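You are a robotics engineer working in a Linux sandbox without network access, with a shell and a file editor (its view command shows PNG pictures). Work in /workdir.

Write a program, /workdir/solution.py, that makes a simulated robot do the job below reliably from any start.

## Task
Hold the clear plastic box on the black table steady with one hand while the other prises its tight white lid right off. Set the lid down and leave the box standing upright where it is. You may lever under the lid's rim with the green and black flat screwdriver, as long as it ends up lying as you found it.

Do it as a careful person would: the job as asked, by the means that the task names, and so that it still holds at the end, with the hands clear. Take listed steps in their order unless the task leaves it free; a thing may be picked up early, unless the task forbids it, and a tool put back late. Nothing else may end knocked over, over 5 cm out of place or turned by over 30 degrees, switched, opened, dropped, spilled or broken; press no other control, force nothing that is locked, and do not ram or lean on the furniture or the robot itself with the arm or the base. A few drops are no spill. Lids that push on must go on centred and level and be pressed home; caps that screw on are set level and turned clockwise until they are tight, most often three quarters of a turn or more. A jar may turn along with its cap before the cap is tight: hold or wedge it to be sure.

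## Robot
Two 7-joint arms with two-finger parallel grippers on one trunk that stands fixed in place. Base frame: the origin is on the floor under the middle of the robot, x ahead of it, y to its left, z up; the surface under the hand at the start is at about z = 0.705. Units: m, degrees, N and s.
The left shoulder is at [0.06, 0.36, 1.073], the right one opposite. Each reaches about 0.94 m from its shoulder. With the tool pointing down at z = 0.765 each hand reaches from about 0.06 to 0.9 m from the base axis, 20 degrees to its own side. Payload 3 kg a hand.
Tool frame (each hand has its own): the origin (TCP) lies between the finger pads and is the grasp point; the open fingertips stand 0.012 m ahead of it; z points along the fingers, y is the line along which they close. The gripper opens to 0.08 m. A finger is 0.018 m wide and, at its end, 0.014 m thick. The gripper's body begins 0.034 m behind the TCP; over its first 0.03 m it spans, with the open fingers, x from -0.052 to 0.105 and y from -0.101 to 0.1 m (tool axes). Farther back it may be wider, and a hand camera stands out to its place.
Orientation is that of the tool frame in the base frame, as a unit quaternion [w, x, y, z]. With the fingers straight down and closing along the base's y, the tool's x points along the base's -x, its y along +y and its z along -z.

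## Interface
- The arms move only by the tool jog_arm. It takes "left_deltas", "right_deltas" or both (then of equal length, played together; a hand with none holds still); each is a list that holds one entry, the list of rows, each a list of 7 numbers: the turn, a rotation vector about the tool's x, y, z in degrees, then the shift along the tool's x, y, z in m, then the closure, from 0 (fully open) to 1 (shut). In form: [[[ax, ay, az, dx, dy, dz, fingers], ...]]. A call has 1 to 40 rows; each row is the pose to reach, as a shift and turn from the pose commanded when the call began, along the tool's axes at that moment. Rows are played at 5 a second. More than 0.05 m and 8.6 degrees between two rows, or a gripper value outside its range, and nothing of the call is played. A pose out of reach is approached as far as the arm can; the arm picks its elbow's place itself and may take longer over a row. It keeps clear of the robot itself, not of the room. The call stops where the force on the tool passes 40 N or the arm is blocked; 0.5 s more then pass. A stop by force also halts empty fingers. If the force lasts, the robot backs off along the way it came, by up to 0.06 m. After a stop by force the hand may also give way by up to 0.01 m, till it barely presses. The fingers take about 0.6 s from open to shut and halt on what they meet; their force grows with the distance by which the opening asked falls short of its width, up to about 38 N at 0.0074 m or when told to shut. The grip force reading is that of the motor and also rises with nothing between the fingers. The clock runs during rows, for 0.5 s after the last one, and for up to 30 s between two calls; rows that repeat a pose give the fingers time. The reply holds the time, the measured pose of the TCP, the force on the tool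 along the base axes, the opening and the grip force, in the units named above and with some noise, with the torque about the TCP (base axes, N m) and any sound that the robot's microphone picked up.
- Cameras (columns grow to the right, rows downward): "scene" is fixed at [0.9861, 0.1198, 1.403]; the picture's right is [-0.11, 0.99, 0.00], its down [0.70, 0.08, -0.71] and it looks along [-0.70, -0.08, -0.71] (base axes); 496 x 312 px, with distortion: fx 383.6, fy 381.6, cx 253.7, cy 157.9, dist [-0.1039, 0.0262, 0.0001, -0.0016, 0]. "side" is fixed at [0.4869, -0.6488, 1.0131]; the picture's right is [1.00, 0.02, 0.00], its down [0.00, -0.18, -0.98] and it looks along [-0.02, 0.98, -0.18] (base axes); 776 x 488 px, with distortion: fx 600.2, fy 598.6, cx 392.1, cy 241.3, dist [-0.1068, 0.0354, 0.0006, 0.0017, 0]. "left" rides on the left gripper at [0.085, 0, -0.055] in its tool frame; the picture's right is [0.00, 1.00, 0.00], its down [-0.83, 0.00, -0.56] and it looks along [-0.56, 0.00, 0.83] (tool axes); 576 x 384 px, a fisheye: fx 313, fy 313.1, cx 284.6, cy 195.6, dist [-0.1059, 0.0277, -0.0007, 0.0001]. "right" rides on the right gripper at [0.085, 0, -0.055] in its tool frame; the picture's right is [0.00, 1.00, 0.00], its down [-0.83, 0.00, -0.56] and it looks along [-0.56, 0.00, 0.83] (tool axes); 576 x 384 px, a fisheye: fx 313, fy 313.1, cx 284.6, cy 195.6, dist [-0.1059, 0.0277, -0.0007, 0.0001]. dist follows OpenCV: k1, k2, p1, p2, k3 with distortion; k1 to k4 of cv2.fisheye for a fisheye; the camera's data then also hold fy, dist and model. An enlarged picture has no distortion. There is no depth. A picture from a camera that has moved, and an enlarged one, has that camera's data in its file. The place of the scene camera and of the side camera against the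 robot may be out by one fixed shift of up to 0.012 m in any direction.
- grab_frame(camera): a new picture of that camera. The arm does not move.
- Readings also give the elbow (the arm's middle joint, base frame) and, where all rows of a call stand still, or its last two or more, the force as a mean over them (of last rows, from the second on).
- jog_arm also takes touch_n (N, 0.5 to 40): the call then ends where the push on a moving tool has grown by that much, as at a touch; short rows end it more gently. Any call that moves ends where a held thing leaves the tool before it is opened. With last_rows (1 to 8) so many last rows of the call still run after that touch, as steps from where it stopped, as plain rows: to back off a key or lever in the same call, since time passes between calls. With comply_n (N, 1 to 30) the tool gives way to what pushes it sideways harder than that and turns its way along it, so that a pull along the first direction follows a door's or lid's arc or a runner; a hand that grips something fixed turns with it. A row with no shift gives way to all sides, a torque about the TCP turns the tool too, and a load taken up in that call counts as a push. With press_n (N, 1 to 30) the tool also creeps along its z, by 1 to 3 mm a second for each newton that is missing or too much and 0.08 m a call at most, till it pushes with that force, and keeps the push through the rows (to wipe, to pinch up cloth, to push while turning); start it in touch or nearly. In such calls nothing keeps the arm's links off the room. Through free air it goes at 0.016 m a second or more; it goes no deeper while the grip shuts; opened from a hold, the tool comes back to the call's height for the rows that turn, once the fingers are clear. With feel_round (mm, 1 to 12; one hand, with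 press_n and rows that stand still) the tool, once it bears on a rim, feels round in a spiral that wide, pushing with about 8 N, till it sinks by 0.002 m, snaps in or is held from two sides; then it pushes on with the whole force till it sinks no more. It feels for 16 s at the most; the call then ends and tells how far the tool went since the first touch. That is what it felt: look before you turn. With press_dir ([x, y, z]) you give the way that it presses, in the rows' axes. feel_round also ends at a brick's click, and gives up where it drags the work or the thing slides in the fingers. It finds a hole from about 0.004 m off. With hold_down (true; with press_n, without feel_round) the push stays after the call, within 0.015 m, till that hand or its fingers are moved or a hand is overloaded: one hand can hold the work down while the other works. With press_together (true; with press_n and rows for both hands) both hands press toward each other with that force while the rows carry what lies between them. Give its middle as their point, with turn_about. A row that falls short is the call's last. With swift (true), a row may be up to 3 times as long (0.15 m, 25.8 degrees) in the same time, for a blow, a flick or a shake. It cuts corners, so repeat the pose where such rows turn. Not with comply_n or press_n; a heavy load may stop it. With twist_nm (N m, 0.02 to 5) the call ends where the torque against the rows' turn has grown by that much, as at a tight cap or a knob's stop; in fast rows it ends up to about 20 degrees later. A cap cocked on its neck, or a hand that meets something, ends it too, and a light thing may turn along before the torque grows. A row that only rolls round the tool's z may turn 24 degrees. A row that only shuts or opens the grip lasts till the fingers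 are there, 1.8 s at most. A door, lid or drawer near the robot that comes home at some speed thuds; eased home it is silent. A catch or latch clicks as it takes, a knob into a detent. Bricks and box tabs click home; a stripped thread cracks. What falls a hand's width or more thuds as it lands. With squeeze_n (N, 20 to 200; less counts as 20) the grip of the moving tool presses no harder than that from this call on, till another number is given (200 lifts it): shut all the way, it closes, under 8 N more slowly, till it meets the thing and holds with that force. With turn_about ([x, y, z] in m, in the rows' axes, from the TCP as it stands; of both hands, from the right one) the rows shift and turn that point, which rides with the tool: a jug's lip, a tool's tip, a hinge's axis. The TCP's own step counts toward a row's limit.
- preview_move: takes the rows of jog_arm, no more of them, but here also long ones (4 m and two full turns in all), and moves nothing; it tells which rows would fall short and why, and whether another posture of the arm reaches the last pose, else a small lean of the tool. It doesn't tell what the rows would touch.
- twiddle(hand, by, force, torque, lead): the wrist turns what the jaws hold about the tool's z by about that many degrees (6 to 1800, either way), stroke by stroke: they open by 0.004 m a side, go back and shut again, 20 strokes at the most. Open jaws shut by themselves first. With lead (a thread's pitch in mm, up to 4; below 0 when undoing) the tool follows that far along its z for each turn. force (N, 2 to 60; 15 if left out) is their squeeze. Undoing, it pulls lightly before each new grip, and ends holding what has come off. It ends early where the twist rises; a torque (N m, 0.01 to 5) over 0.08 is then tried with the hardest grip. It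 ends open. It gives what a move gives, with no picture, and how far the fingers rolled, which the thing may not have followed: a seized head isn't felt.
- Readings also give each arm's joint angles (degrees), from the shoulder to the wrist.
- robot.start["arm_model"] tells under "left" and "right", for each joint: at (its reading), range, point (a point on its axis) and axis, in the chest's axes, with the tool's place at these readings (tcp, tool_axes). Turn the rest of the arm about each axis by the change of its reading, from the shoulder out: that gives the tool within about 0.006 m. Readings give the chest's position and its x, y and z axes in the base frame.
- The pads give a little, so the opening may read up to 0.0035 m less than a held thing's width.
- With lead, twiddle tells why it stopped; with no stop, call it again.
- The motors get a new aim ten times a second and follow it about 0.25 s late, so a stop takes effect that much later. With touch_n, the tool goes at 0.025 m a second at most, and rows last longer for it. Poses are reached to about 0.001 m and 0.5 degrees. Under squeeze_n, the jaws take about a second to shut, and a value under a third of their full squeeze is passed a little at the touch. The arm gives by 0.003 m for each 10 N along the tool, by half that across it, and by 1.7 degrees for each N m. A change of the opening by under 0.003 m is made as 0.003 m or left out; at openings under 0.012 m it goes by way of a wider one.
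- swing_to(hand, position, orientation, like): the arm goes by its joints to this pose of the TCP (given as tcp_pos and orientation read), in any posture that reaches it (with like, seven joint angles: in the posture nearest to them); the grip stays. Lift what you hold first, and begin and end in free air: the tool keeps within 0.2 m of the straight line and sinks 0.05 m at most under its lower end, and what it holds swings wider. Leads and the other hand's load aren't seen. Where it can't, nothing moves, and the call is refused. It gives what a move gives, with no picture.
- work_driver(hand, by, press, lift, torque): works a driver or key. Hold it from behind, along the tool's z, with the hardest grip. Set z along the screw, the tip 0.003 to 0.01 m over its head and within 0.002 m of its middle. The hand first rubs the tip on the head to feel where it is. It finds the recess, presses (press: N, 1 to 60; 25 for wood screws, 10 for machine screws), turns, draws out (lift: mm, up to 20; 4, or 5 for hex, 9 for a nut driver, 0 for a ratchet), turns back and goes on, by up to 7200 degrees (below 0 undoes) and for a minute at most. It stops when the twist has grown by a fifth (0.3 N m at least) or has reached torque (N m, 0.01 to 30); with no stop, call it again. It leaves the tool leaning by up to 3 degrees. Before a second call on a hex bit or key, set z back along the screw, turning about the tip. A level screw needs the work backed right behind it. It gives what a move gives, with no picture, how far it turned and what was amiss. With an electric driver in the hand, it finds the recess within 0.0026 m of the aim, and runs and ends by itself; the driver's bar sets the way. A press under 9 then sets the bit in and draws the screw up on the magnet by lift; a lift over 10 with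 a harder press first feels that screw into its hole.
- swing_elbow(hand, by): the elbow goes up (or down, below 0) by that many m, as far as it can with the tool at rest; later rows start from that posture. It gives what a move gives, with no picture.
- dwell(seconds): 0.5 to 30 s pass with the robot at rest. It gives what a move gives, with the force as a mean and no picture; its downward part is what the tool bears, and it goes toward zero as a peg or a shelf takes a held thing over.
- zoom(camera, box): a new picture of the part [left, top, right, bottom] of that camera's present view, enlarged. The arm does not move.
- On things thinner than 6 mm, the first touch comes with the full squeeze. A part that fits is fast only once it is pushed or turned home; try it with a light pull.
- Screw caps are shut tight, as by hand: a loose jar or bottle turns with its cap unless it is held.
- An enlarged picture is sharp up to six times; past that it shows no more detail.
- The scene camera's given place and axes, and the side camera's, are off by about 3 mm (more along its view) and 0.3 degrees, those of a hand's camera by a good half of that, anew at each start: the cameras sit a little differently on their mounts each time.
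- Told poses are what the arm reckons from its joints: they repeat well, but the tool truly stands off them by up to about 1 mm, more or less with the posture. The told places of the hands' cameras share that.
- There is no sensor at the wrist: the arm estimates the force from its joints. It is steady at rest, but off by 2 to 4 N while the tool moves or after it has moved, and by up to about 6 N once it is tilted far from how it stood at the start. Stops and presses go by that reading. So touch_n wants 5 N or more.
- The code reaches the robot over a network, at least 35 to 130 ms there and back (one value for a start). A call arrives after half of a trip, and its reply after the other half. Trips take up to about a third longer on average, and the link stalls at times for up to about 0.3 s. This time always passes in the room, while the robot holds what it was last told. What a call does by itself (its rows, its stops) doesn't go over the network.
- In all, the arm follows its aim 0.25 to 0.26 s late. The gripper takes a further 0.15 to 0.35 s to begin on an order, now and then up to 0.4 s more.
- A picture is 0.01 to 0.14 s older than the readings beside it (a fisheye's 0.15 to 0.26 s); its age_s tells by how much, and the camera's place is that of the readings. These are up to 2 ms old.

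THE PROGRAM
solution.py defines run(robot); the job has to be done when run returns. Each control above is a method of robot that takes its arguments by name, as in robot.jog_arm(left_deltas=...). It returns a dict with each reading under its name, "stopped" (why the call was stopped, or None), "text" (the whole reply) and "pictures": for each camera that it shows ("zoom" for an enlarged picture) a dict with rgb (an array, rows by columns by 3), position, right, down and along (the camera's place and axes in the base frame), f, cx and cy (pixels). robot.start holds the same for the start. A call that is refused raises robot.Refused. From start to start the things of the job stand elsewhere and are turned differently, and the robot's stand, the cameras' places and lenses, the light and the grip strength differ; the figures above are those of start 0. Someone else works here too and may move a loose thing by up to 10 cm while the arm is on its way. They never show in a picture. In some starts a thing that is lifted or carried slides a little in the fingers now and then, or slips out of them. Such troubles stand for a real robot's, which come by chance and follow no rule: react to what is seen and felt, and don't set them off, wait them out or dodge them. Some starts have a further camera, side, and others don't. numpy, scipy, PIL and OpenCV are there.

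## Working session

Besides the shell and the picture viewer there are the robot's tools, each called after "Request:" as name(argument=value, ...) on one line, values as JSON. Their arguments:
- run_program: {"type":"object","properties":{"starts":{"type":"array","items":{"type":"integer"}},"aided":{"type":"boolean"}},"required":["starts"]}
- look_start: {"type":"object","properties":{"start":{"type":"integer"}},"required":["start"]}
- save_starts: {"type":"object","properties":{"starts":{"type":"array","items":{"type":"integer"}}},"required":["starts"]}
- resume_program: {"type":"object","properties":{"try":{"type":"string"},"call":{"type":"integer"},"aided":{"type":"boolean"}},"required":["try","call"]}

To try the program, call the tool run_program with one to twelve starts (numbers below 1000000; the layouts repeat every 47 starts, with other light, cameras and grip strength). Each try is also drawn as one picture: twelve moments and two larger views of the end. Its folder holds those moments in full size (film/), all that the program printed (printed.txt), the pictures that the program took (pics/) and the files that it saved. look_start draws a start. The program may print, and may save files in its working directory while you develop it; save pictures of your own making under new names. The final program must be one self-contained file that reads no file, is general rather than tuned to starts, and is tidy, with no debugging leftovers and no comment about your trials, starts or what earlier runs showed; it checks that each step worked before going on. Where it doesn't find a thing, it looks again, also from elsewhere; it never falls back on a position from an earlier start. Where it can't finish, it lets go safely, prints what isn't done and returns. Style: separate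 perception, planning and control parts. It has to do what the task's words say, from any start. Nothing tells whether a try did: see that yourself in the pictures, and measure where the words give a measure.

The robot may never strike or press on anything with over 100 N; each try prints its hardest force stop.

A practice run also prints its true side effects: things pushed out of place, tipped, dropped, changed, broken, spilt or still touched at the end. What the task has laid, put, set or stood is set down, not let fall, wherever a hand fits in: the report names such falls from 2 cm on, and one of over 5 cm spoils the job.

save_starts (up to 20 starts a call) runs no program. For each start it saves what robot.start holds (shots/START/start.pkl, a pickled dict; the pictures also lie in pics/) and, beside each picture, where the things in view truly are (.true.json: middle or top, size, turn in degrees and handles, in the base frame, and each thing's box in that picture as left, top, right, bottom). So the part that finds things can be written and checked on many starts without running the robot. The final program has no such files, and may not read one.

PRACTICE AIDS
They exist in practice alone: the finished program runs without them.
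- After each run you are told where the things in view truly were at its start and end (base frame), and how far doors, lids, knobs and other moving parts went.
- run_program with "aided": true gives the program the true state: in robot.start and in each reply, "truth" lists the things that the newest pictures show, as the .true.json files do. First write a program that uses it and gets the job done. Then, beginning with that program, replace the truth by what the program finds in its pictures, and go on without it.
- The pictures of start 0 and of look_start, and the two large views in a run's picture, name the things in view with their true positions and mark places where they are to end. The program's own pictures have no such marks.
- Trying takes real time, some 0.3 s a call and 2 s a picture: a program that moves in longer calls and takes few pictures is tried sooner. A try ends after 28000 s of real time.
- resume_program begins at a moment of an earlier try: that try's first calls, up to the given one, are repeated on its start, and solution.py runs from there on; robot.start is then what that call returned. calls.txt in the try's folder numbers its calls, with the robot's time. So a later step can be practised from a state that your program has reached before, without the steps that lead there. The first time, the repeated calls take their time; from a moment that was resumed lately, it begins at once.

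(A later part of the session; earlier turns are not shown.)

```bash
cd /workdir; wc -l dev/main.py dev/debug.py; cat dev/main.py
```

```text
  681 dev/main.py
   60 dev/debug.py
  741 total
"""Hold the clear box steady, prise its white lid off and set the lid down.

The left hand grips the near end of the box, under the lid. The right hand hooks one
fingertip under the lid's skirt, close to that grip, and lifts until the lid pops. It then
pinches the lid's rim and carries the lid to a free spot on the table.

Lengths are in metres and angles in radians. The lid's frame lies in the middle of its top,
with x along its length, away from the robot, and z up. A state is (x, y, z, yaw, pitch, roll).
"""
from dataclasses import dataclass

import cv2
import numpy as np
from scipy import ndimage
from scipy.optimize import least_squares
from scipy.spatial.transform import Rotation


# ------------------------------------------------------------------ geometry

@dataclass(frozen=True)
class Pose:
    at: np.ndarray
    axes: np.ndarray

    def world(self, points):
        return self.at + np.asarray(points, float) @ self.axes.T

    def local(self, points):
        return (np.asarray(points, float) - self.at) @ self.axes

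    def child(self, at, axes):
        return Pose(self.world(at), self.axes @ axes)

    def shifted(self, shift):
        return Pose(self.at + shift, self.axes)

    def turn_to(self, other):
        """The rotation vector, in this frame's axes, that leads to the other's axes."""
        return Rotation.from_matrix(self.axes.T @ other.axes).as_rotvec()


@dataclass(frozen=True)
class Shape:
    """A rounded rectangle, with its side profile as (inset, depth under the top) pairs."""
    half: tuple
    corner: float
    profile: tuple

    def distance(self, x, y):
        """Signed distance from the outline, seen from above."""
        dx, dy = np.abs(x) - self.half[0] + self.corner, np.abs(y) - self.half[1] + self.corner
        outside = np.hypot(np.maximum(dx, 0), np.maximum(dy, 0))
        return outside + np.minimum(np.maximum(dx, dy), 0) - self.corner

    def shell(self):
        """Points on the outer surface."""
        arcs = []
        for inset, depth in self.profile:
            for quarter, (sx, sy) in enumerate([(1, 1), (-1, 1), (-1, -1), (1, -1)]):
                angle = np.pi / 2 * (quarter + np.linspace(0, 1, 7))
                arcs.append(np.column_stack([
                    sx * (self.half[0] - self.corner) + (self.corner - inset) * np.cos(angle),
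                    sy * (self.half[1] - self.corner) + (self.corner - inset) * np.sin(angle),
                    np.full(angle.size, -depth)]))
        return np.vstack(arcs)


def axes_from(z, x):
    """Axes with this z, and with x as near to the given one as possible."""
    z = np.asarray(z, float) / np.linalg.norm(z)
    y = np.cross(z, x)
    y /= np.linalg.norm(y)
    return np.column_stack([np.cross(y, z), y, z])


def pose_of(state):
    return Pose(np.array(state[:3]), Rotation.from_euler("ZYX", state[3:]).as_matrix())


def facing_away(state):
    """The same lid, described with its x pointing away from the robot."""
    pose = pose_of(state)
    axes = pose.axes if pose.axes[0, 0] >= 0 else pose.axes * [-1, -1, 1]
    return np.r_[pose.at, Rotation.from_matrix(axes).as_euler("ZYX")]


def agree(one, other, shift, turn):
    """Whether two states lie within this level shift and this yaw of each other."""
    return np.linalg.norm(one[:2] - other[:2]) < shift and abs(np.sin(one[3] - other[3])) < turn


TABLE_HEIGHT = 0.705
LID = Shape((0.085, 0.0485), 0.030, ((0.0, 0.020), (0.0, 0.003), (0.002, 0.0005)))
BOX = Shape((0.081, 0.045), 0.026, ((0.0, 0.0), (0.0, 0.003), (0.013, 0.061)))
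SEATED_TOP = 0.068      # the lid's top above the table when it is on the box
RESTING_TOP = 0.027     # the same when it stands on the table on its end flaps
BOX_TOP = 0.061
UP = np.array([0.0, 0.0, 1.0])


# ---------------------------------------------------------------- perception

SEARCH_X, SEARCH_Y, MAP_STEP = (0.25, 1.0), (-0.5, 0.55), 0.004
OUTLINE_POINTS = 140
FLAT, UPRIGHT, ANY_POSE = [0, 1, 3], [0, 1, 2, 3], [0, 1, 2, 3, 4, 5]
STATE_SCALE = np.array([0.001, 0.001, 0.001, 0.01, 0.01, 0.01])
TIP_FACE, TIP_INNER, TIP_OUTER, TIP_END = 0.009, 0.049, 0.0533, 0.009   # white strip of an open finger


def project(picture, points):
    """Pixels of base-frame points, and whether each lies inside the picture."""
    axes = np.array([picture["right"], picture["down"], picture["along"]], float)
    local = (np.asarray(points, float) - picture["position"]) @ axes.T
    depth = np.maximum(local[..., 2], 1e-6)
    x, y = local[..., 0] / depth, local[..., 1] / depth
    radius = np.maximum(np.hypot(x, y), 1e-9)
    k = picture["dist"]
    if picture["model"] == "fisheye":
        t = np.arctan(radius)
        scale = t * (1 + k[0] * t**2 + k[1] * t**4 + k[2] * t**6 + k[3] * t**8) / radius
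        x, y, seen = x * scale, y * scale, t < 1.1
    else:
        r2 = np.minimum(radius, 2.0) ** 2
        scale = 1 + k[0] * r2 + k[1] * r2**2 + k[4] * r2**3
        x, y = (x * scale + 2 * k[2] * x * y + k[3] * (r2 + 2 * x * x),
                y * scale + 2 * k[3] * x * y + k[2] * (r2 + 2 * y * y))
        seen = radius < 1.3
    u, v = picture["cx"] + picture["f"] * x, picture["cy"] + picture["fy"] * y
    rows, columns = picture["rgb"].shape[:2]
    seen &= (local[..., 2] > 0.005) & (u > 2) & (u < columns - 3) & (v > 2) & (v < rows - 3)
    return np.stack([u, v], -1), seen


def sample(image, pixels):
    """Bilinear values of a one-channel image at an array of pixels."""
    return ndimage.map_coordinates(image, [pixels[..., 1], pixels[..., 0]], order=1, mode="nearest")


def brightness(picture):
    return cv2.GaussianBlur(picture["rgb"].astype(np.float32).mean(2), (0, 0), 0.7)


def camera_offset(picture, tool):
    """How far a hand camera sits from its told place, in tool axes, judged by the open fingers.

    Returns None unless the white fingertips stand out against a dark ground.
    """
    y, z = np.meshgrid(np.linspace(TIP_INNER - 0.0015, TIP_OUTER + 0.0015, 15),
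                       np.linspace(TIP_END - 0.010, TIP_END + 0.0015, 24))
    y, z = y.ravel(), z.ravel()
    white = np.tile((y > TIP_INNER) & (y < TIP_OUTER) & (z < TIP_END), 2)
    points = np.column_stack([np.full(white.size, TIP_FACE), np.r_[-y, y], np.r_[z, z]])
    gray, best = brightness(picture), np.zeros(3)
    grid = np.mgrid[-1:1:9j, -1:1:9j, -1:1:9j].reshape(3, -1).T
    for span in (0.006, 0.002, 0.0006):
        shifts = best + span * grid
        values = sample(gray, project(picture, tool.world(points - shifts[:, None]))[0])
        strip, ground = values[:, white].mean(1), values[:, ~white].mean(1)
        chosen = np.argmax(strip - ground)
        best = shifts[chosen]
    return best if strip[chosen] > 1.9 * ground[chosen] else None


def silhouette(shape, picture, pose):
    """Evenly spaced points, in the shape's frame, along its outline as this camera sees it."""
    shell = shape.shell()
    eye = pose.local(picture["position"])
    rays = (shell - eye) @ axes_from(-eye, [1.0, 0.3, 0.01])
    flat = rays[:, :2] / np.maximum(rays[:, 2:], 1e-3)
    loop = shell[cv2.convexHull(flat.astype(np.float32), returnPoints=False)[:, 0]]
    loop = np.vstack([loop, loop[:1]])
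    run = np.r_[0, np.cumsum(np.linalg.norm(np.diff(loop, axis=0), axis=1))]
    at = np.linspace(0, run[-1], OUTLINE_POINTS, endpoint=False)
    return np.column_stack([np.interp(at, run, loop[:, i]) for i in range(3)])


def find_edges(shape, picture, gray, pose, reach):
    """Bright-to-dark edges within reach of the expected outline.

    Returns the matched points of the shape, their edge pixels, the outward normals
    and the metres per pixel.
    """
    points = silhouette(shape, picture, pose)
    world = pose.world(points)
    pixels, seen = project(picture, world)
    tangent = np.roll(pixels, -1, 0) - np.roll(pixels, 1, 0)
    normal = tangent[:, ::-1] * [1, -1] / np.maximum(np.linalg.norm(tangent, axis=1), 1e-9)[:, None]
    if np.sum(normal * (pixels - project(picture, pose.at)[0]), axis=1)[seen].sum() < 0:
        normal = -normal
    seen &= (np.abs(points[:, 0]) < shape.half[0] - 0.003) | (points[:, 2] > -0.008)     # not at the end flaps
    points, pixels, normal = points[seen], pixels[seen], normal[seen]
    metres = np.linalg.norm(world[seen] - picture["position"], axis=1) / picture["f"]
    if not seen.any():
        return points, pixels, normal, metres
    offset = np.maximum(reach / metres, 3.0)[:, None] * np.linspace(-1, 1, 61)
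    line = pixels[:, None] + offset[..., None] * normal[:, None]
    inner, outer = sample(gray, line - 1.5 * normal[:, None]), sample(gray, line + 1.5 * normal[:, None])
    # Only the step down to the table's own level counts, not shading on the thing itself.
    ground, white = np.median(outer[:, -1]), np.percentile(inner, 90)
    limits = ground, ground + 0.3 * max(white - ground, 30)
    step = np.clip(inner, *limits) - np.clip(outer, *limits)
    best = np.argmax(step, axis=1)
    drop = (inner - outer) * (np.abs(offset - np.take_along_axis(offset, best[:, None], 1)) < 2.5)
    weight = np.maximum(drop - 0.6 * drop.max(1, keepdims=True), 0)
    edge = pixels + normal * ((weight * offset).sum(1) / np.maximum(weight.sum(1), 1e-9))[:, None]
    good = (step.max(1) > 0.25 * (limits[1] - ground)) & (drop.max(1) > 10) & (best > 0) & (best < 60)
    return points[good], edge[good], normal[good], metres[good]


def fit_outline(shape, pictures, state, free, reach=0.012):
    """Fit the free entries of a state to the shape's outline in the pictures.

    Returns the state and the mean share of the outline that edges confirm.
    """
    state = np.array(state, float)
    grays = [brightness(picture) for picture in pictures]

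    def with_values(values):
        trial = state.copy()
        trial[free] = values
        return trial

    def misses(trial):
        pose = pose_of(trial)
        return np.concatenate([
            np.sum((project(picture, pose.world(points))[0] - edge) * normal, axis=1) * metres
            for picture, (points, edge, normal, metres) in zip(pictures, matches)])

    for width in reach * np.array([1.0, 1.0, 0.6, 0.4, 0.25, 0.25]):
        matches = [find_edges(shape, picture, gray, pose_of(state), width)
                   for picture, gray in zip(pictures, grays)]
        if sum(len(match[0]) for match in matches) < 25:
            return state, 0.0
        fit = least_squares(lambda values: np.r_[misses(with_values(values)) * 1000, values - state[free]],
                            state[free], loss="cauchy", f_scale=max(width * 200, 0.6),
                            x_scale=STATE_SCALE[free], max_nfev=15)
        state = with_values(fit.x)
    tolerance = np.maximum(0.0015, 1.2 * np.concatenate([match[3] for match in matches]))
    return facing_away(state), np.sum(np.abs(misses(state)) < tolerance) / (OUTLINE_POINTS * len(pictures))


def lid_candidates(picture, height, count=3):
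    """Level states at which an even, bright patch of the lid's shape has a dark surround."""
    x, y = np.meshgrid(np.arange(*SEARCH_X, MAP_STEP), np.arange(*SEARCH_Y, MAP_STEP), indexing="ij")
    pixels, seen = project(picture, np.dstack([x, y, np.full(x.shape, height)]))
    seen = seen.astype(np.float32)
    level = sample(brightness(picture), pixels) * seen
    kx, ky = np.meshgrid(*[np.arange(-32, 33) * MAP_STEP] * 2, indexing="ij")

    def mean(image, region):
        return cv2.filter2D(image, -1, (region / region.sum()).astype(np.float32), borderType=cv2.BORDER_CONSTANT)

    yaws, scores = np.radians(np.arange(-90, 90, 10)), []
    for yaw in yaws:
        distance = LID.distance(kx * np.cos(yaw) + ky * np.sin(yaw), ky * np.cos(yaw) - kx * np.sin(yaw))
        inside, ring = distance < -0.004, (distance > 0.006) & (distance < 0.03)
        inside_seen, ring_seen = np.maximum(mean(seen, inside), 1e-3), np.maximum(mean(seen, ring), 1e-3)
        bright = mean(level, inside) / inside_seen
        spread = np.sqrt(np.maximum(mean(level**2, inside) / inside_seen - bright**2, 0))
        contrast = (bright - spread - mean(level, ring) / ring_seen) / (bright + 30)
        scores.append(contrast * inside_seen * (ring_seen > 0.4))
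    score, turn = np.max(scores, axis=0), np.argmax(scores, axis=0)
    found = []
    while len(found) < count and score.max() > 0.15:
        at = np.unravel_index(np.argmax(score), score.shape)
        found.append(np.array([x[at], y[at], height, yaws[turn[at]], 0.0, 0.0]))
        score[np.hypot(x - x[at], y - y[at]) < 0.06] = 0
    return found


def is_plain(picture, state):
    """Whether the top at this state is evenly bright, as the lid's is."""
    x, y = np.meshgrid(np.linspace(-0.06, 0.06, 25), np.linspace(-0.03, 0.03, 13))
    values = sample(brightness(picture), project(picture, pose_of(state).world(np.dstack([x, y, 0 * x])))[0])
    return np.percentile(values, 8) > 0.7 * np.percentile(values, 92)


def rank_lids(pictures):
    """Distinct places where a seated lid may be, those that most cameras agree on first."""
    views = [[fit_outline(LID, [picture], state, FLAT)
              for state in lid_candidates(picture, TABLE_HEIGHT + SEATED_TOP)] for picture in pictures]

    def support(fit):
        return fit[1] + sum(max([share for state, share in view if agree(state, fit[0], 0.04, 0.3)], default=0)
                            for view in views)

    ranked = []
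    for state, share in sorted((fit for view in views for fit in view), key=support, reverse=True):
        if share > 0.35 and not any(agree(state, other, 0.05, 2.0) for other in ranked):
            ranked.append(state)
    return ranked


def measure_seated_lid(picture):
    """The state of the lid on the box in a near picture, or None."""
    height = TABLE_HEIGHT + SEATED_TOP
    fits = [fit_outline(LID, [picture], state, UPRIGHT) for state in lid_candidates(picture, height)]
    fits = [(state, share) for state, share in fits
            if share > 0.68 and abs(state[2] - height) < 0.015 and is_plain(picture, state)]
    return max(fits, key=lambda fit: fit[1])[0] if fits else None


def measure_loose_lid(pictures, table):
    """The state of the lid, lying level or leaning, in pictures from different places, or None."""
    fits = [fit_outline(LID, pictures, state + [0, 0, 0, 0, 0, roll], ANY_POSE, reach=0.02)
            for top, rolls in ((SEATED_TOP, [0.0]), (RESTING_TOP, [0.0]), (0.05, [-0.5, 0.5]))
            for state in lid_candidates(pictures[0], table + top, count=2) for roll in rolls]
    fits = [fit for fit in fits if fit[1] > 0.45 and 0.005 < fit[0][2] - table < 0.1]
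    return max(fits, key=lambda fit: fit[1])[0] if fits else None


def clutter(picture, places):
    """For each pose of the lid's footprint on the table, the share that is not bare, dark table."""
    image = cv2.medianBlur(np.ascontiguousarray(picture["rgb"].max(2)), 7).astype(np.float32)
    x, y = np.meshgrid(np.arange(-0.1, 0.1, 0.003), np.arange(-0.07, 0.07, 0.003))
< truncated lines 321-342 >
..., (0.58, 0.1, 1.0)]

# Places of the right hand's lower fingertip in the seated lid's frame.
HOOK_ABOVE = (0.0, -0.08, 0.017)
HOOK_BESIDE = (-0.038, -0.062, -0.024)
HOOK_UNDER = (-0.038, -0.043, -0.024)
HOOK_TIP = np.array([0.0, 0.04, 0.012])     # that fingertip in the tool frame

RIM = (0.01, -0.043)        # where the rim is pinched, in the lid's frame
PINCH_HEIGHT = 0.008        # the tool above the lid's top when a fingertip is on its sunken floor
PINCH_OPENING = 0.028
CLEARING_LIFT = 0.015       # takes the lid's skirt over the box's rim
SPOTS = [(0.012, -0.14), (0.012, -0.18), (-0.03, -0.18), (0.05, -0.14), (0.012, -0.22), (-0.03, -0.22)]


def holder_pose(box, place):
    return box.child(place, HOLD_AXES)


def grip_pose(box, roll):
    """The grip, rolled so that the finger on the prised side sits lower and holds that side down."""
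    return box.child(GRIP, Rotation.from_rotvec([roll, 0, 0]).as_matrix() @ HOLD_AXES)


def hook_pose(box, place):
    return box.child(place - HOOK_AXES @ HOOK_TIP, HOOK_AXES)


def pinch_pose(lid, above=0.0):
    return lid.child((*RIM, PINCH_HEIGHT + above), PINCH_AXES)


def choose_spot(box, picture):
    """The pose in which the lid is to rest: the nearest free spot beside the box."""
    places = [box.child((x, y, -SEATED_TOP), np.eye(3)) for x, y in SPOTS]
    return places[np.argmin(np.maximum(clutter(picture, places), 0.015))].shifted(RESTING_TOP * UP)


def straight_path(start, goals, step, turn_step=np.radians(8)):
    """Evenly spaced poses from the start through each goal."""
    path = []
    for goal in goals:
        shift, turn = goal.at - start.at, start.turn_to(goal)
        count = int(max(1, np.ceil(np.linalg.norm(shift) / step), np.ceil(np.linalg.norm(turn) / turn_step)))
        path += [Pose(start.at + shift * part, start.axes @ Rotation.from_rotvec(turn * part).as_matrix())
                 for part in np.arange(1, count + 1) / count]
        start = goal
    return path


# ------------------------------------------------------------------- control

FULL_OPENING = 0.08
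ROWS_PER_CALL = 40
BOX_WIDTHS, RIM_WIDTHS = (0.0745, 0.0793), (0.007, 0.016)
PRISE_STEP, PRISE_STEPS, PRISE_FORCE = 0.002, 12, 28.0
HOLD_DOWN = 0.003       # offsets the give of the holding arm under the pull on the lid


class Failure(Exception):
    """A step of the job could not be done."""


class Rig:
    """The robot's hands and cameras, in base-frame terms."""

    def __init__(self, robot):
        self.robot = robot
        self.reading = robot.start
        self.cameras = list(robot.start["pictures"])
        self.opening = {"left": FULL_OPENING, "right": FULL_OPENING}
        self.camera_offsets = {}

    def pose(self, hand):
        w, x, y, z = self.reading[f"{hand}_orientation"]
        return Pose(np.array(self.reading[f"{hand}_tcp_pos"]), Rotation.from_quat([x, y, z, w]).as_matrix())

    def force(self, hand):
        return np.array(self.reading[f"{hand}_ft_force"])

    def holds(self, hand, widths):
        return self.opening[hand] == 0 and widths[0] < self.reading[f"{hand}_gripper_width"] < widths[1]

    def is_at(self, hand, goal):
        pose = self.pose(hand)
        return np.linalg.norm(goal.at - pose.at) < 0.006 and np.linalg.norm(pose.turn_to(goal)) < 0.06

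    def look(self, camera):
        """A new picture; a hand camera's place is corrected by how it sees its own fingers."""
        picture = self.robot.grab_frame(camera=camera)["pictures"][camera]
        if camera not in self.opening:
            return picture
        tool = self.pose(camera)
        if camera not in self.camera_offsets and self.opening[camera] == FULL_OPENING:
            offset = camera_offset(picture, tool)
            if offset is not None:
                self.camera_offsets[camera] = offset
        return dict(picture, position=picture["position"] + tool.axes @ self.camera_offsets.get(camera, np.zeros(3)))

    def play(self, hand, path, **options):
        """Play poses as rows from where the tool stands. Returns whether they ran to their end."""
        start, closure = self.pose(hand), 1 - self.opening[hand] / FULL_OPENING
        rows = [np.r_[np.degrees(start.turn_to(pose)), start.local(pose.at), closure].tolist() for pose in path]
        self.reading = self.robot.jog_arm(**{f"{hand}_deltas": [rows]}, **options)
        return not self.reading["stopped"]

    def move(self, hand, *goals, step=0.035, **options):
        """Go straight through the goals. Returns whether the last one was reached."""
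        path = straight_path(self.pose(hand), goals, step)
        return all(self.play(hand, path[first:first + ROWS_PER_CALL], **options)
                   for first in range(0, len(path), ROWS_PER_CALL)) and self.is_at(hand, goals[-1])

    def shift(self, hand, shift, **options):
        return self.move(hand, self.pose(hand).shifted(shift), **options)

    def swing(self, hand, goal):
        """Go through free air into the hand's working posture. Returns whether that worked."""
        x, y, z, w = Rotation.from_matrix(goal.axes).as_quat().tolist()
        try:
            self.reading = self.robot.swing_to(hand=hand, position=goal.at.tolist(), orientation=[w, x, y, z],
                                               like=POSTURES[hand])
        except self.robot.Refused:
            return False
        return self.is_at(hand, goal)

    def travel(self, hand, goal):
        return self.swing(hand, goal) or self.move(hand, goal)

    def set_jaws(self, hand, opening):
        self.opening[hand] = opening
        self.play(hand, [self.pose(hand)] * 2)


class Job:
    """The steps of the job, each with its checks and retries."""

    def __init__(self, robot):
        self.rig = Rig(robot)
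        self.box = None     # the frame of the lid as it sits on the held box
        self.spot = None    # the frame in which the lid is to rest

    def run(self):
        self.hold_box()
        self.remove_lid()
        self.clear_hands()
        self.check_result()

    def surveys(self, pictures):
        """Sets of pictures to search: the given ones, then new ones from other places."""
        yield pictures
        for place in SURVEY_PLACES:
            self.rig.travel("left", Pose(np.array(place), HOLD_AXES))
            yield [self.rig.look(camera) for camera in self.rig.cameras]

    def overlook(self, state):
        """Bring the left camera over the box, following it if it has moved. Returns the state or None."""
        rig = self.rig
        for _ in range(4):
            crowding = rig.pose("right").at[1] - (state[1] - 0.28)
            if crowding > 0:
                rig.shift("right", np.array([0.0, -crowding, 0.0]))
            if not rig.travel("left", holder_pose(pose_of(state), OVERLOOK)):
                return None
            picture = rig.look("left")
            seen = measure_seated_lid(picture)
            if seen is None:
                return None
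            if agree(seen, state, 0.03, 0.15):
                self.spot = choose_spot(pose_of(seen), picture)
                return seen
            state = seen
        return None

    def find_box(self, pictures):
        for survey in self.surveys(pictures):
            for guess in rank_lids(survey)[:2]:
                state = self.overlook(guess)
                if state is not None:
                    return state
        raise Failure("the lidded box was not found within reach")

    def grip_box(self, state):
        """Slide the open left hand over the box's near end and shut it. Returns whether it holds."""
        rig = self.rig
        self.box = pose_of(state)
        if not rig.move("left", holder_pose(self.box, BEHIND), touch_n=10):
            return False
        seen, share = fit_outline(LID, [rig.look("left")], state, UPRIGHT, reach=0.008)
        if share < 0.35 or not agree(seen, state, 0.008, 0.05):
            return False
        self.box = pose_of(seen)
        if not (rig.move("left", holder_pose(self.box, AT_CORNERS), step=0.01)
                and rig.move("left", holder_pose(self.box, PALM_ON_LID), step=0.005)
                and rig.move("left", grip_pose(self.box, HOLD_ROLL))):
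            return False
        rig.set_jaws("left", 0.0)
        held, share = fit_outline(LID, [rig.look("left")], seen, UPRIGHT, reach=0.008)
        if not rig.holds("left", BOX_WIDTHS) or share < 0.35 or not agree(held, seen, 0.007, 0.07):
            return False
        self.box = pose_of(held)
        return True

    def hold_box(self):
        pictures = list(self.rig.reading["pictures"].values())
        for _ in range(4):
            if self.grip_box(self.find_box(pictures)):
                return
            self.withdraw_left()
            pictures = [self.rig.look("left")]
        raise Failure("the box could not be gripped")

    def prise(self):
        """Lift the lid's skirt with a fingertip. Returns whether the lid was heard or felt to let go."""
        rig = self.rig
        rig.opening["right"] = FULL_OPENING
        popped = False
        if (rig.move("right", hook_pose(self.box, HOOK_ABOVE), hook_pose(self.box, HOOK_BESIDE))
                and rig.move("right", hook_pose(self.box, HOOK_UNDER), step=0.005)):
            rig.shift("left", -HOLD_DOWN * UP)
            idle, peak, steps = rig.force("right")[2], 0.0, 0
            while not popped and steps < PRISE_STEPS and peak < PRISE_FORCE and not rig.reading["stopped"]:
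                rig.shift("right", PRISE_STEP * UP)
                steps += 1
                load = idle - rig.force("right")[2]
                popped = bool(rig.reading.get("heard")) or load < peak - 5
                peak = max(peak, load)
            rig.shift("right", -steps * PRISE_STEP * UP, step=0.004)
            rig.shift("left", HOLD_DOWN * UP)
        rig.move("right", hook_pose(self.box, HOOK_BESIDE), hook_pose(self.box, HOOK_ABOVE))
        return popped

    def loosen_lid(self):
        rig = self.rig
        for extra_roll in np.radians([1, 2, 2]):
            if self.prise() and rig.holds("left", BOX_WIDTHS):
                return
            rig.set_jaws("left", FULL_OPENING)
            rig.move("left", grip_pose(self.box, HOLD_ROLL + extra_roll))
            rig.set_jaws("left", 0.0)
            if not rig.holds("left", BOX_WIDTHS):
                raise Failure("the box slipped out of the holding hand")
        raise Failure("the lid did not come loose")

    def pinch(self, lid):
        """Feel for the lid's sunken floor and shut on its rim. Returns whether the rim is held."""
        rig = self.rig
        rig.opening["right"] = PINCH_OPENING
        if not rig.move("right", pinch_pose(lid, 0.03), pinch_pose(lid, 0.009)):
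            return False
        rig.move("right", pinch_pose(lid, -0.005), step=0.0008, touch_n=5)
        rig.set_jaws("right", 0.0)
        return rig.holds("right", RIM_WIDTHS)

    def carry(self):
        """Lift the pinched lid just clear and lower it at the spot. Returns whether it stands there."""
        rig = self.rig
        if not (rig.shift("right", CLEARING_LIFT * UP, step=0.003, touch_n=10) and rig.holds("right", RIM_WIDTHS)):
            return False
        over = pinch_pose(self.spot, max(rig.pose("right").at[2] - pinch_pose(self.spot).at[2], 0.015))
        if not (rig.move("right", over, pinch_pose(self.spot, 0.008), step=0.015)
                and rig.holds("right", RIM_WIDTHS)):
            return False
        rig.move("right", pinch_pose(self.spot, -0.008), step=0.001, touch_n=5)
        return rig.holds("right", RIM_WIDTHS)

    def locate_lid(self):
        """Look for the loose lid from two places with the right camera."""
        rig = self.rig
        for height in (0.15, 0.22):
            pictures = []
            for x, y in ((0.01, -0.09), (0.04, -0.22)):
                rig.move("right", self.box.child((x, y, height), PINCH_AXES))
                pictures.append(rig.look("right"))
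            state = measure_loose_lid(pictures, self.box.at[2] - SEATED_TOP)
            if state is not None:
                return pose_of(state)
        raise Failure("the lid slipped away and was not found again")

    def remove_lid(self):
        rig = self.rig
        if not rig.travel("right", pinch_pose(self.box, 0.09)):
            raise Failure("the right hand cannot reach the lid")
        self.loosen_lid()
        lid = self.box
        for _ in range(5):
            placed = self.pinch(lid) and self.carry()
            self.withdraw_right()
            if placed:
                return
            lid = self.locate_lid()
            if np.linalg.norm(lid.at - self.box.at) < 0.004:
                self.loosen_lid()
        raise Failure("the lid could not be carried to the table")

    def withdraw_right(self):
        """Lower whatever the right hand holds until it rests, let go and back away."""
        rig = self.rig
        if rig.holds("right", RIM_WIDTHS) and not rig.reading["stopped"]:
            drop = rig.pose("right").at[2] - pinch_pose(self.spot, -0.008).at[2]
            rig.shift("right", -drop * UP, step=0.002, touch_n=5)
        rig.set_jaws("right", max(rig.opening["right"], PINCH_OPENING))
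        tool = rig.pose("right")
        back = tool.shifted(-0.03 * tool.axes[:, 2])
        rig.opening["right"] = PINCH_OPENING
        rig.move("right", back, back.shifted(max(self.box.at[2] + 0.14 - back.at[2], 0) * UP))
        rig.set_jaws("right", FULL_OPENING)

    def withdraw_left(self):
        """Open the left hand, draw it back level and raise it."""
        rig = self.rig
        rig.set_jaws("left", FULL_OPENING)
        x, y, z = self.box.local(rig.pose("left").at)
        if x > BEHIND[0] + 0.005:
            rig.move("left", holder_pose(self.box, (x, y, z)), holder_pose(self.box, (BEHIND[0], y, z)), step=0.01)
        rig.move("left", holder_pose(self.box, OVERLOOK))

    def clear_hands(self):
        if self.box is None:
            return
        if self.rig.pose("right").at[2] < self.box.at[2] + 0.12:
            self.withdraw_right()
        self.withdraw_left()

    def check_result(self):
        picture = self.rig.look("left")
        yaw = np.arctan2(self.box.axes[1, 0], self.box.axes[0, 0])
        expected = {"box is not seen upright in its place": (BOX, self.box.at + (BOX_TOP - SEATED_TOP) * UP),
                    "lid is not seen lying on the table": (LID, self.spot.at)}
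        for complaint, (shape, place) in expected.items():
            if fit_outline(shape, [picture], np.r_[place, yaw, 0, 0], FLAT)[1] < 0.4:
                raise Failure(f"the {complaint}")


def run(robot):
    job = Job(robot)
    try:
        job.run()
        print("Done: the lid lies on the table and the box stands open in its place.")
    except (Failure, robot.Refused) as reason:
        print(f"Not done: {reason}.")
        try:
            job.clear_hands()
        except robot.Refused as refusal:
            print(f"The hands could not be drawn clear: {refusal}.")
```

```bash
cd /workdir; cat dev/debug.py; ls runs; ls runs/014_start14; cat runs/014_start14/log.txt | cut -c1-260
```

```text
# ---- development logging only
import sys as _sys, time as _time
_LOG = []
def _f(v, n=1): return ' '.join(f'{x:.{n}f}' for x in v)
def _who():
    fr, names = _sys._getframe(2), []
    while fr:
        if fr.f_code.co_name in Job.__dict__ and fr.f_code.co_name not in ('run', '__init__'): names.append(fr.f_code.co_name)
        fr = fr.f_back
    return names[0] if names else '?'
class _Spy:
    def __init__(s, r): s._r = r; s.start = r.start; s.Refused = r.Refused; s.n = 0; s.events = []
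    def __getattr__(s, name):
        def call(**kw):
            who = _who()
            try: o = getattr(s._r, name)(**kw)
            except s._r.Refused as e:
                _LOG.append(f'   {who} {name} REFUSED {e}'); s.events.append(f'{who}:REFUSED'); raise
            s.n += 1
            tr = ' '.join(f"{t['name'][:4]}{[round(x*1000) for x in t['centre']]}y{t['yaw']:.0f}t{t['tilt']}" for t in o.get('truth', []) if t['name'] in ('lid', 'lidded parts box'))
            line = f'{s.n:3d} {who[:10]:10s} {name[:4]} '
            if 'left_tcp_pos' in o:
                line += ' | '.join(f"{_f(np.array(o[h+'_tcp_pos'])*1000)} F {_f(o[h+'_ft_force'],0)} w{o[h+'_gripper_width']*1000:.1f}" for h in ('left', 'right'))
                line += f" {o.get('heard') or ''} {(o['stopped'] or '')[:90]}"
                if o.get('heard'): s.events.append(f"{who}:{o['heard']}")
                if o['stopped'] and 'as much as was asked' not in o['stopped']: s.events.append(f"{who}:STOP {o['stopped'][14:70]}")
                if name == 'swing_to': line += ' J ' + _f(o[kw['hand'] + '_joint angles'], 0)
            _LOG.append(line + ' ' + tr)
            return o
        return call
def _wrap(name):
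    fn = Job.__dict__[name]
    def g(self, *a, **k):
        r = fn(self, *a, **k)
        txt = _f(np.r_[r[:3]*1000, np.degrees(r[3:])]) if isinstance(r, np.ndarray) else (_f(r.at*1000) + ' z ' + _f(r.axes[:, 2], 2) if isinstance(r, Pose) else str(r))
        _LOG.append(f'      -> {name} {txt}')
        self.rig.robot.events.append(name + ('' if r is True or not (r is None or r is False) else '=' + str(r)))
        return r
    setattr(Job, name, g)
for _n in ('overlook', 'grip_box', 'prise', 'pinch', 'carry', 'locate_lid'): _wrap(_n)
_fit = fit_outline
def fit_outline(shape, pictures, state, free, reach=0.012):
    st, q = _fit(shape, pictures, state, free, reach)
    if _sys._getframe(1).f_code.co_name in Job.__dict__ or (q > 0.6 and free is not FLAT):
        _LOG.append(f'      fit {_f(np.r_[st[:3]*1000, np.degrees(st[3:])])} q{q:.2f}')
    return st, q
_cam = camera_offset
def camera_offset(p, t):
    r = _cam(p, t); _LOG.append(f'      cam {None if r is None else _f(r*1000)}'); return r
_clut = clutter
def clutter(p, pl):
    r = _clut(p, pl); _LOG.append(f'      clutter {_f(r,3)}'); return r
_run = run
def run(robot):
    spy = _Spy(robot)
    try: _run(spy)
    finally:
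        open('log.txt', 'w').write('\n'.join(_LOG) + '\n'); print(', '.join(spy.events))
003_start0
003_start5
004_start0
005_start0
006_start0
007_start0
008_start0
009_start0
010_start0
011_start13
011_start22
011_start30
011_start4
011_start7
011_start9
012_start13
013_start1
013_start13
013_start2
014_start10
014_start11
014_start12
014_start14
014_start15
014_start16
014_start17
014_start18
014_start3
014_start5
014_start6
014_start8
calls.txt
film
film.png
log.txt
pics
printed.txt
solution.py
  1 overlook   jog_ 619.0 182.8 991.1 F 0 0 0 w80.0 | 564.4 -281.8 982.5 F -0 0 3 w80.0   lidd[680, 4, 735]y-180t0 lid[680, 4, 764]y-180t0
  2 overlook   swin 552.2 -4.3 859.7 F -2 -5 1 w80.0 | 564.4 -282.2 982.4 F -1 -0 3 w80.0   J 71 30 -29 123 -114 33 -23 lidd[680, 4, 735]y-180t0 lid[680, 4, 764]y-180t0
  3 overlook   grab  lidd[680, 4, 735]y-180t0 lid[680, 4, 764]y-180t0
      cam 2.6 0.7 -1.9
      fit 677.8 2.6 773.1 -0.4 0.0 0.0 q0.88
      clutter 0.005 0.000 0.038 0.000 0.000 0.000
      -> overlook 677.8 2.6 773.1 -0.4 0.0 0.0
  4 grip_box   jog_ 562.3 4.2 733.9 F -2 -5 3 w80.0 | 564.4 -282.1 982.5 F -1 -2 2 w80.0   lidd[680, 4, 735]y-180t0 lid[680, 4, 764]y-180t0
  5 grip_box   grab  lidd[680, 4, 735]y-180t0 lid[680, 4, 764]y-180t0
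      fit 678.5 2.2 773.3 -0.3 0.0 0.0 q0.51
  6 grip_box   jog_ 594.1 2.2 735.2 F -2 -5 1 w80.0 | 564.4 -282.1 982.6 F -1 -2 2 w80.0   lidd[680, 4, 735]y-180t0 lid[680, 4, 764]y-180t0
  7 grip_box   jog_ 618.3 2.4 733.8 F -2 -3 2 w80.0 | 564.4 -282.1 982.5 F -1 -1 2 w80.0   lidd[681, 3, 735]y180t0 lid[681, 3, 764]y180t0
  8 grip_box   jog_ 616.8 4.4 735.0 F -2 -4 2 w80.0 | 564.3 -282.1 982.5 F -1 -1 2 w80.0   lidd[681, 3, 735]y180t0 lid[681, 3, 764]y180t0
  9 grip_box   jog_ 617.1 3.6 735.0 F -1 -4 2 w77.5 | 564.4 -282.1 982.5 F -1 -1 2 w80.0   lidd[681, 3, 735]y180t0 lid[681, 3, 764]y180t0
 10 grip_box   grab  lidd[681, 3, 735]y180t0 lid[681, 3, 764]y180t0
      fit 679.7 2.1 772.7 -0.5 0.0 0.0 q0.71
      -> grip_box True
 11 remove_lid swin 617.1 3.6 735.0 F -2 -5 2 w77.5 | 689.4 -40.5 870.5 F -0 -1 2 w80.0   J -2 48 37 87 -33 56 -135 lidd[681, 3, 735]y180t0 lid[681, 3, 764]y180t0
 12 prise      jog_ 617.1 3.5 735.0 F -2 -5 2 w77.5 | 641.6 -49.7 789.2 F -1 -1 -0 w80.0   lidd[681, 3, 735]y180t0 lid[681, 3, 764]y180t0
 13 prise      jog_ 617.1 3.6 735.0 F -2 -5 2 w77.5 | 641.9 -31.5 789.7 F -2 -1 -0 w80.0   lidd[681, 3, 735]y180t0 lid[681, 3, 764]y180t0
 14 prise      jog_ 617.3 3.6 735.0 F -4 -3 9 w77.5 | 641.7 -31.7 789.9 F -1 -2 -0 w80.0   lidd[681, 3, 735]y180t0 lid[681, 3, 764]y180t0
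 15 prise      jog_ 617.3 3.5 734.9 F -4 -3 9 w77.5 | 641.4 -31.7 791.5 F -3 -2 -0 w80.0   lidd[682, 3, 735]y180t0 lid[682, 3, 764]y180t0
 16 prise      jog_ 617.3 3.5 734.9 F -4 -4 9 w77.5 | 641.3 -31.5 793.5 F -2 -2 -1 w80.0   lidd[682, 3, 735]y180t0 lid[682, 3, 764]y180t0
 17 prise      jog_ 617.4 3.5 735.0 F -4 -3 9 w77.5 | 641.1 -31.6 794.4 F -2 -2 -5 w80.0   lidd[682, 3, 735]y180t0 lid[682, 3, 764]y180t0
 18 prise      jog_ 617.6 3.3 735.3 F -4 -3 9 w77.5 | 641.3 -31.3 795.2 F -2 -2 -8 w80.0   lidd[682, 3, 736]y180t1 lid[682, 3, 765]y180t1
 19 prise      jog_ 617.2 2.6 735.3 F -2 -4 7 w77.5 | 641.0 -31.0 799.3 F 0 -3 -5 w80.0 pop  lidd[682, 2, 736]y180t0 lid[682, 3, 768]y180t3
 20 prise      jog_ 617.3 2.6 735.1 F -3 -5 9 w77.5 | 641.5 -31.0 789.2 F -2 -1 2 w80.0   lidd[682, 2, 735]y180t0 lid[682, 2, 766]y180t0
 21 prise      jog_ 617.3 3.5 735.1 F -3 -4 2 w77.5 | 641.5 -31.0 789.2 F -2 -1 2 w80.0   lidd[682, 3, 735]y180t0 lid[681, 3, 766]y180t0
 22 prise      jog_ 617.3 3.9 735.1 F -3 -3 2 w77.5 | 678.8 -68.6 830.6 F -4 -2 -1 w80.0   lidd[682, 4, 735]y180t0 lid[681, 4, 766]y180t0
      -> prise True
 23 pinch      jog_ 617.2 4.0 735.1 F -2 -4 2 w77.5 | 689.4 -40.8 789.4 F -1 -1 0 w28.3   lidd[681, 4, 735]y180t0 lid[681, 4, 766]y180t0
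 24 pinch      jog_ 617.2 3.7 735.0 F -2 -4 2 w77.5 | 689.8 -40.7 782.2 F 0 0 3 w28.3  stopped in row 13 (right hand): the force on the tool changed by as much as was asked; the lidd[681, 3, 735]y180t0 lid[682, 4, 766]y180t0
 25 pinch      jog_ 617.2 3.4 735.1 F -2 -5 2 w77.5 | 689.8 -40.6 782.3 F 1 -0 2 w10.8   lidd[681, 3, 735]y180t0 lid[681, 2, 766]y180t0
      -> pinch True
 26 carry      jog_ 617.3 4.0 735.1 F -2 -4 2 w77.5 | 689.4 -41.3 796.8 F 2 -0 -1 w10.8   lidd[682, 4, 736]y180t0 lid[681, 2, 780]y180t0
 27 carry      jog_ 617.2 3.8 735.0 F -2 -4 3 w77.5 | 698.7 -177.4 797.4 F 2 -1 2 w0.0  stopped in row 10 (right hand): the held thing left the tool; the commanded pose is now th lidd[681, 3, 735]y180t0 lid[690, -100, 723]y-179t0
      -> carry False
 28 withdraw_r jog_ 617.2 3.6 735.0 F -2 -4 2 w77.5 | 698.5 -177.6 797.5 F -0 -0 1 w28.1   lidd[681, 3, 735]y180t0 lid[690, -100, 723]y-179t0
 29 withdraw_r jog_ 617.2 3.7 735.0 F -2 -3 3 w77.5 | 698.4 -177.7 912.8 F -2 -0 0 w28.1   lidd[681, 3, 735]y180t0 lid[690, -100, 723]y-179t0
 30 withdraw_r jog_ 617.2 3.6 735.0 F -1 -4 3 w77.5 | 698.4 -177.6 912.5 F -2 0 0 w79.6   lidd[681, 3, 735]y180t0 lid[690, -100, 723]y-179t0
 31 locate_lid jog_ 617.2 3.6 735.1 F -2 -4 3 w77.5 | 689.1 -87.8 922.4 F -1 -1 3 w79.6   lidd[681, 3, 735]y180t0 lid[690, -100, 723]y-179t0
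 32 locate_lid grab  lidd[681, 3, 735]y180t0 lid[690, -100, 723]y-179t0
      cam None
 33 locate_lid jog_ 617.1 3.6 735.1 F -2 -3 2 w77.5 | 718.2 -218.5 923.9 F 0 0 0 w79.6   lidd[681, 3, 735]y180t0 lid[690, -100, 723]y-179t0
 34 locate_lid grab  lidd[681, 3, 735]y180t0 lid[690, -100, 723]y-179t0
      cam None
      fit 692.0 -102.1 732.7 0.8 0.3 -0.0 q0.91
      fit 692.0 -102.1 732.7 0.8 0.3 -0.0 q0.91
      fit 692.0 -102.1 732.7 0.8 0.3 -0.0 q0.91
      -> locate_lid 692.0 -102.1 732.7 z 0.00 0.00 1.00
 35 pinch      jog_ 617.0 3.8 735.1 F -2 -4 2 w77.5 | 702.6 -145.2 748.6 F -1 0 1 w27.8   lidd[681, 3, 735]y180t0 lid[690, -100, 723]y-179t0
 36 pinch      jog_ 617.1 3.6 735.1 F -2 -4 2 w77.5 | 703.1 -144.8 740.3 F -0 -0 4 w27.8  stopped in row 15 (right hand): the force on the tool changed by as much as was asked; the lidd[681, 3, 735]y180t0 lid[690, -100, 723]y-179t0
 37 pinch      jog_ 617.1 3.6 735.1 F -2 -4 2 w77.5 | 703.1 -144.8 740.4 F 0 -0 4 w10.8   lidd[681, 3, 735]y180t0 lid[691, -102, 723]y-179t0
      -> pinch True
 38 carry      jog_ 617.1 3.6 735.0 F -2 -4 2 w77.5 | 703.5 -145.9 755.1 F 1 -0 -1 w10.8   lidd[681, 3, 735]y180t0 lid[691, -103, 738]y-179t0
 39 carry      jog_ 617.0 3.5 735.0 F -2 -4 3 w77.5 | 698.5 -180.6 748.1 F -1 -2 2 w0.0  stopped in row 4 (right hand): the held thing left the tool; the commanded pose is now the lidd[681, 3, 735]y180t0 lid[687, -141, 723]y180t0
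      -> carry False
 40 withdraw_r jog_ 617.1 3.6 735.0 F -2 -4 3 w77.5 | 698.6 -180.7 748.1 F -1 -1 2 w28.1   lidd[681, 3, 735]y180t0 lid[687, -141, 723]y180t0
 41 withdraw_r jog_ 617.1 3.7 735.0 F -1 -4 3 w77.5 | 698.0 -180.8 912.7 F -0 -0 0 w28.1   lidd[681, 3, 735]y180t0 lid[687, -141, 723]y180t0
 42 withdraw_r jog_ 617.1 3.6 735.1 F -2 -4 3 w77.5 | 698.1 -180.4 913.1 F -0 1 1 w80.0   lidd[681, 3, 735]y180t0 lid[687, -141, 723]y180t0
 43 locate_lid jog_ 617.1 3.5 735.1 F -2 -4 2 w77.5 | 690.0 -88.7 922.1 F -0 -0 2 w80.0   lidd[681, 3, 735]y180t0 lid[687, -141, 723]y180t0
 44 locate_lid grab  lidd[681, 3, 735]y180t0 lid[687, -141, 723]y180t0
      cam None
 45 locate_lid jog_ 617.1 3.5 735.1 F -2 -4 2 w77.5 | 717.5 -216.9 922.9 F -0 1 1 w80.0   lidd[681, 3, 735]y180t0 lid[687, -141, 723]y180t0
 46 locate_lid grab  lidd[681, 3, 735]y180t0 lid[687, -141, 723]y180t0
      cam None
      fit 688.9 -142.6 735.1 -0.2 -0.7 0.5 q0.86
      fit 688.9 -142.6 735.1 -0.2 -0.7 0.5 q0.86
      fit 688.9 -142.6 735.1 -0.2 -0.7 0.5 q0.86
      fit 688.9 -142.6 735.1 -0.2 -0.7 0.5 q0.86
      -> locate_lid 688.9 -142.6 735.1 z -0.01 -0.01 1.00
 47 pinch      jog_ 616.9 3.6 735.1 F -1 -4 2 w77.5 | 699.3 -187.5 751.6 F -2 1 2 w28.3   lidd[681, 3, 735]y180t0 lid[687, -141, 723]y180t0
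 48 pinch      jog_ 617.0 3.5 735.1 F -1 -5 2 w77.5 | 698.5 -185.8 740.3 F 1 -0 3 w28.3  stopped in row 16 (right hand): the force on the tool changed by as much as was asked; the lidd[681, 3, 735]y180t0 lid[687, -141, 723]y180t0
 49 pinch      jog_ 617.0 3.5 735.0 F -1 -4 2 w77.5 | 698.5 -185.8 740.3 F 1 -1 3 w10.8   lidd[681, 3, 735]y180t0 lid[686, -143, 724]y-180t0
      -> pinch True
 50 carry      jog_ 617.0 3.6 735.1 F -1 -4 1 w77.5 | 698.7 -186.6 755.2 F -1 -0 -1 w10.8   lidd[681, 3, 735]y180t0 lid[687, -144, 738]y-180t0
 51 carry      jog_ 616.9 3.5 735.1 F -1 -4 2 w77.5 | 698.3 -180.4 748.7 F -1 0 2 w10.8   lidd[681, 3, 735]y180t0 lid[687, -137, 732]y180t1
 52 carry      jog_ 617.0 3.6 735.1 F -1 -4 2 w77.5 | 699.5 -180.2 740.3 F -1 2 1 w10.8  stopped in row 12 (right hand): the force on the tool changed by as much as was asked; the lidd[681, 3, 735]y180t0 lid[687, -137, 724]y180t1
      -> carry True
 53 withdraw_r jog_ 617.0 3.5 735.1 F -1 -4 2 w77.5 | 698.1 -180.3 740.3 F 0 -0 0 w27.8   lidd[681, 3, 735]y180t0 lid[686, -137, 723]y180t0
 54 withdraw_r jog_ 617.1 3.6 735.0 F -1 -4 2 w77.5 | 698.1 -180.1 912.8 F -2 -1 0 w27.8   lidd[681, 3, 735]y180t0 lid[686, -137, 723]y180t0
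 55 withdraw_r jog_ 617.0 3.5 735.1 F -1 -4 2 w77.5 | 698.1 -179.8 913.0 F -0 -1 2 w79.6   lidd[681, 3, 735]y180t0 lid[686, -137, 723]y180t0
 56 withdraw_l jog_ 617.0 3.5 735.1 F -1 -4 2 w80.0 | 698.1 -179.8 912.9 F -0 -0 2 w79.6   lidd[681, 3, 735]y180t0 lid[686, -137, 723]y180t0
 57 withdraw_l jog_ 564.6 4.4 734.8 F -2 -4 2 w80.0 | 698.2 -179.8 912.9 F 0 -1 2 w79.6   lidd[681, 4, 735]y179t0 lid[686, -137, 723]y180t0
 58 withdraw_l jog_ 539.7 2.8 860.1 F -2 -4 2 w80.0 | 698.1 -179.6 913.0 F 0 -1 2 w79.6   lidd[681, 4, 735]y179t0 lid[686, -137, 723]y180t0
 59 check_resu grab  lidd[681, 4, 735]y179t0 lid[686, -137, 723]y180t0
      fit 678.8 3.0 765.7 -0.9 0.0 0.0 q0.86
      fit 685.1 -137.5 732.1 -0.3 0.0 0.0 q0.88
```

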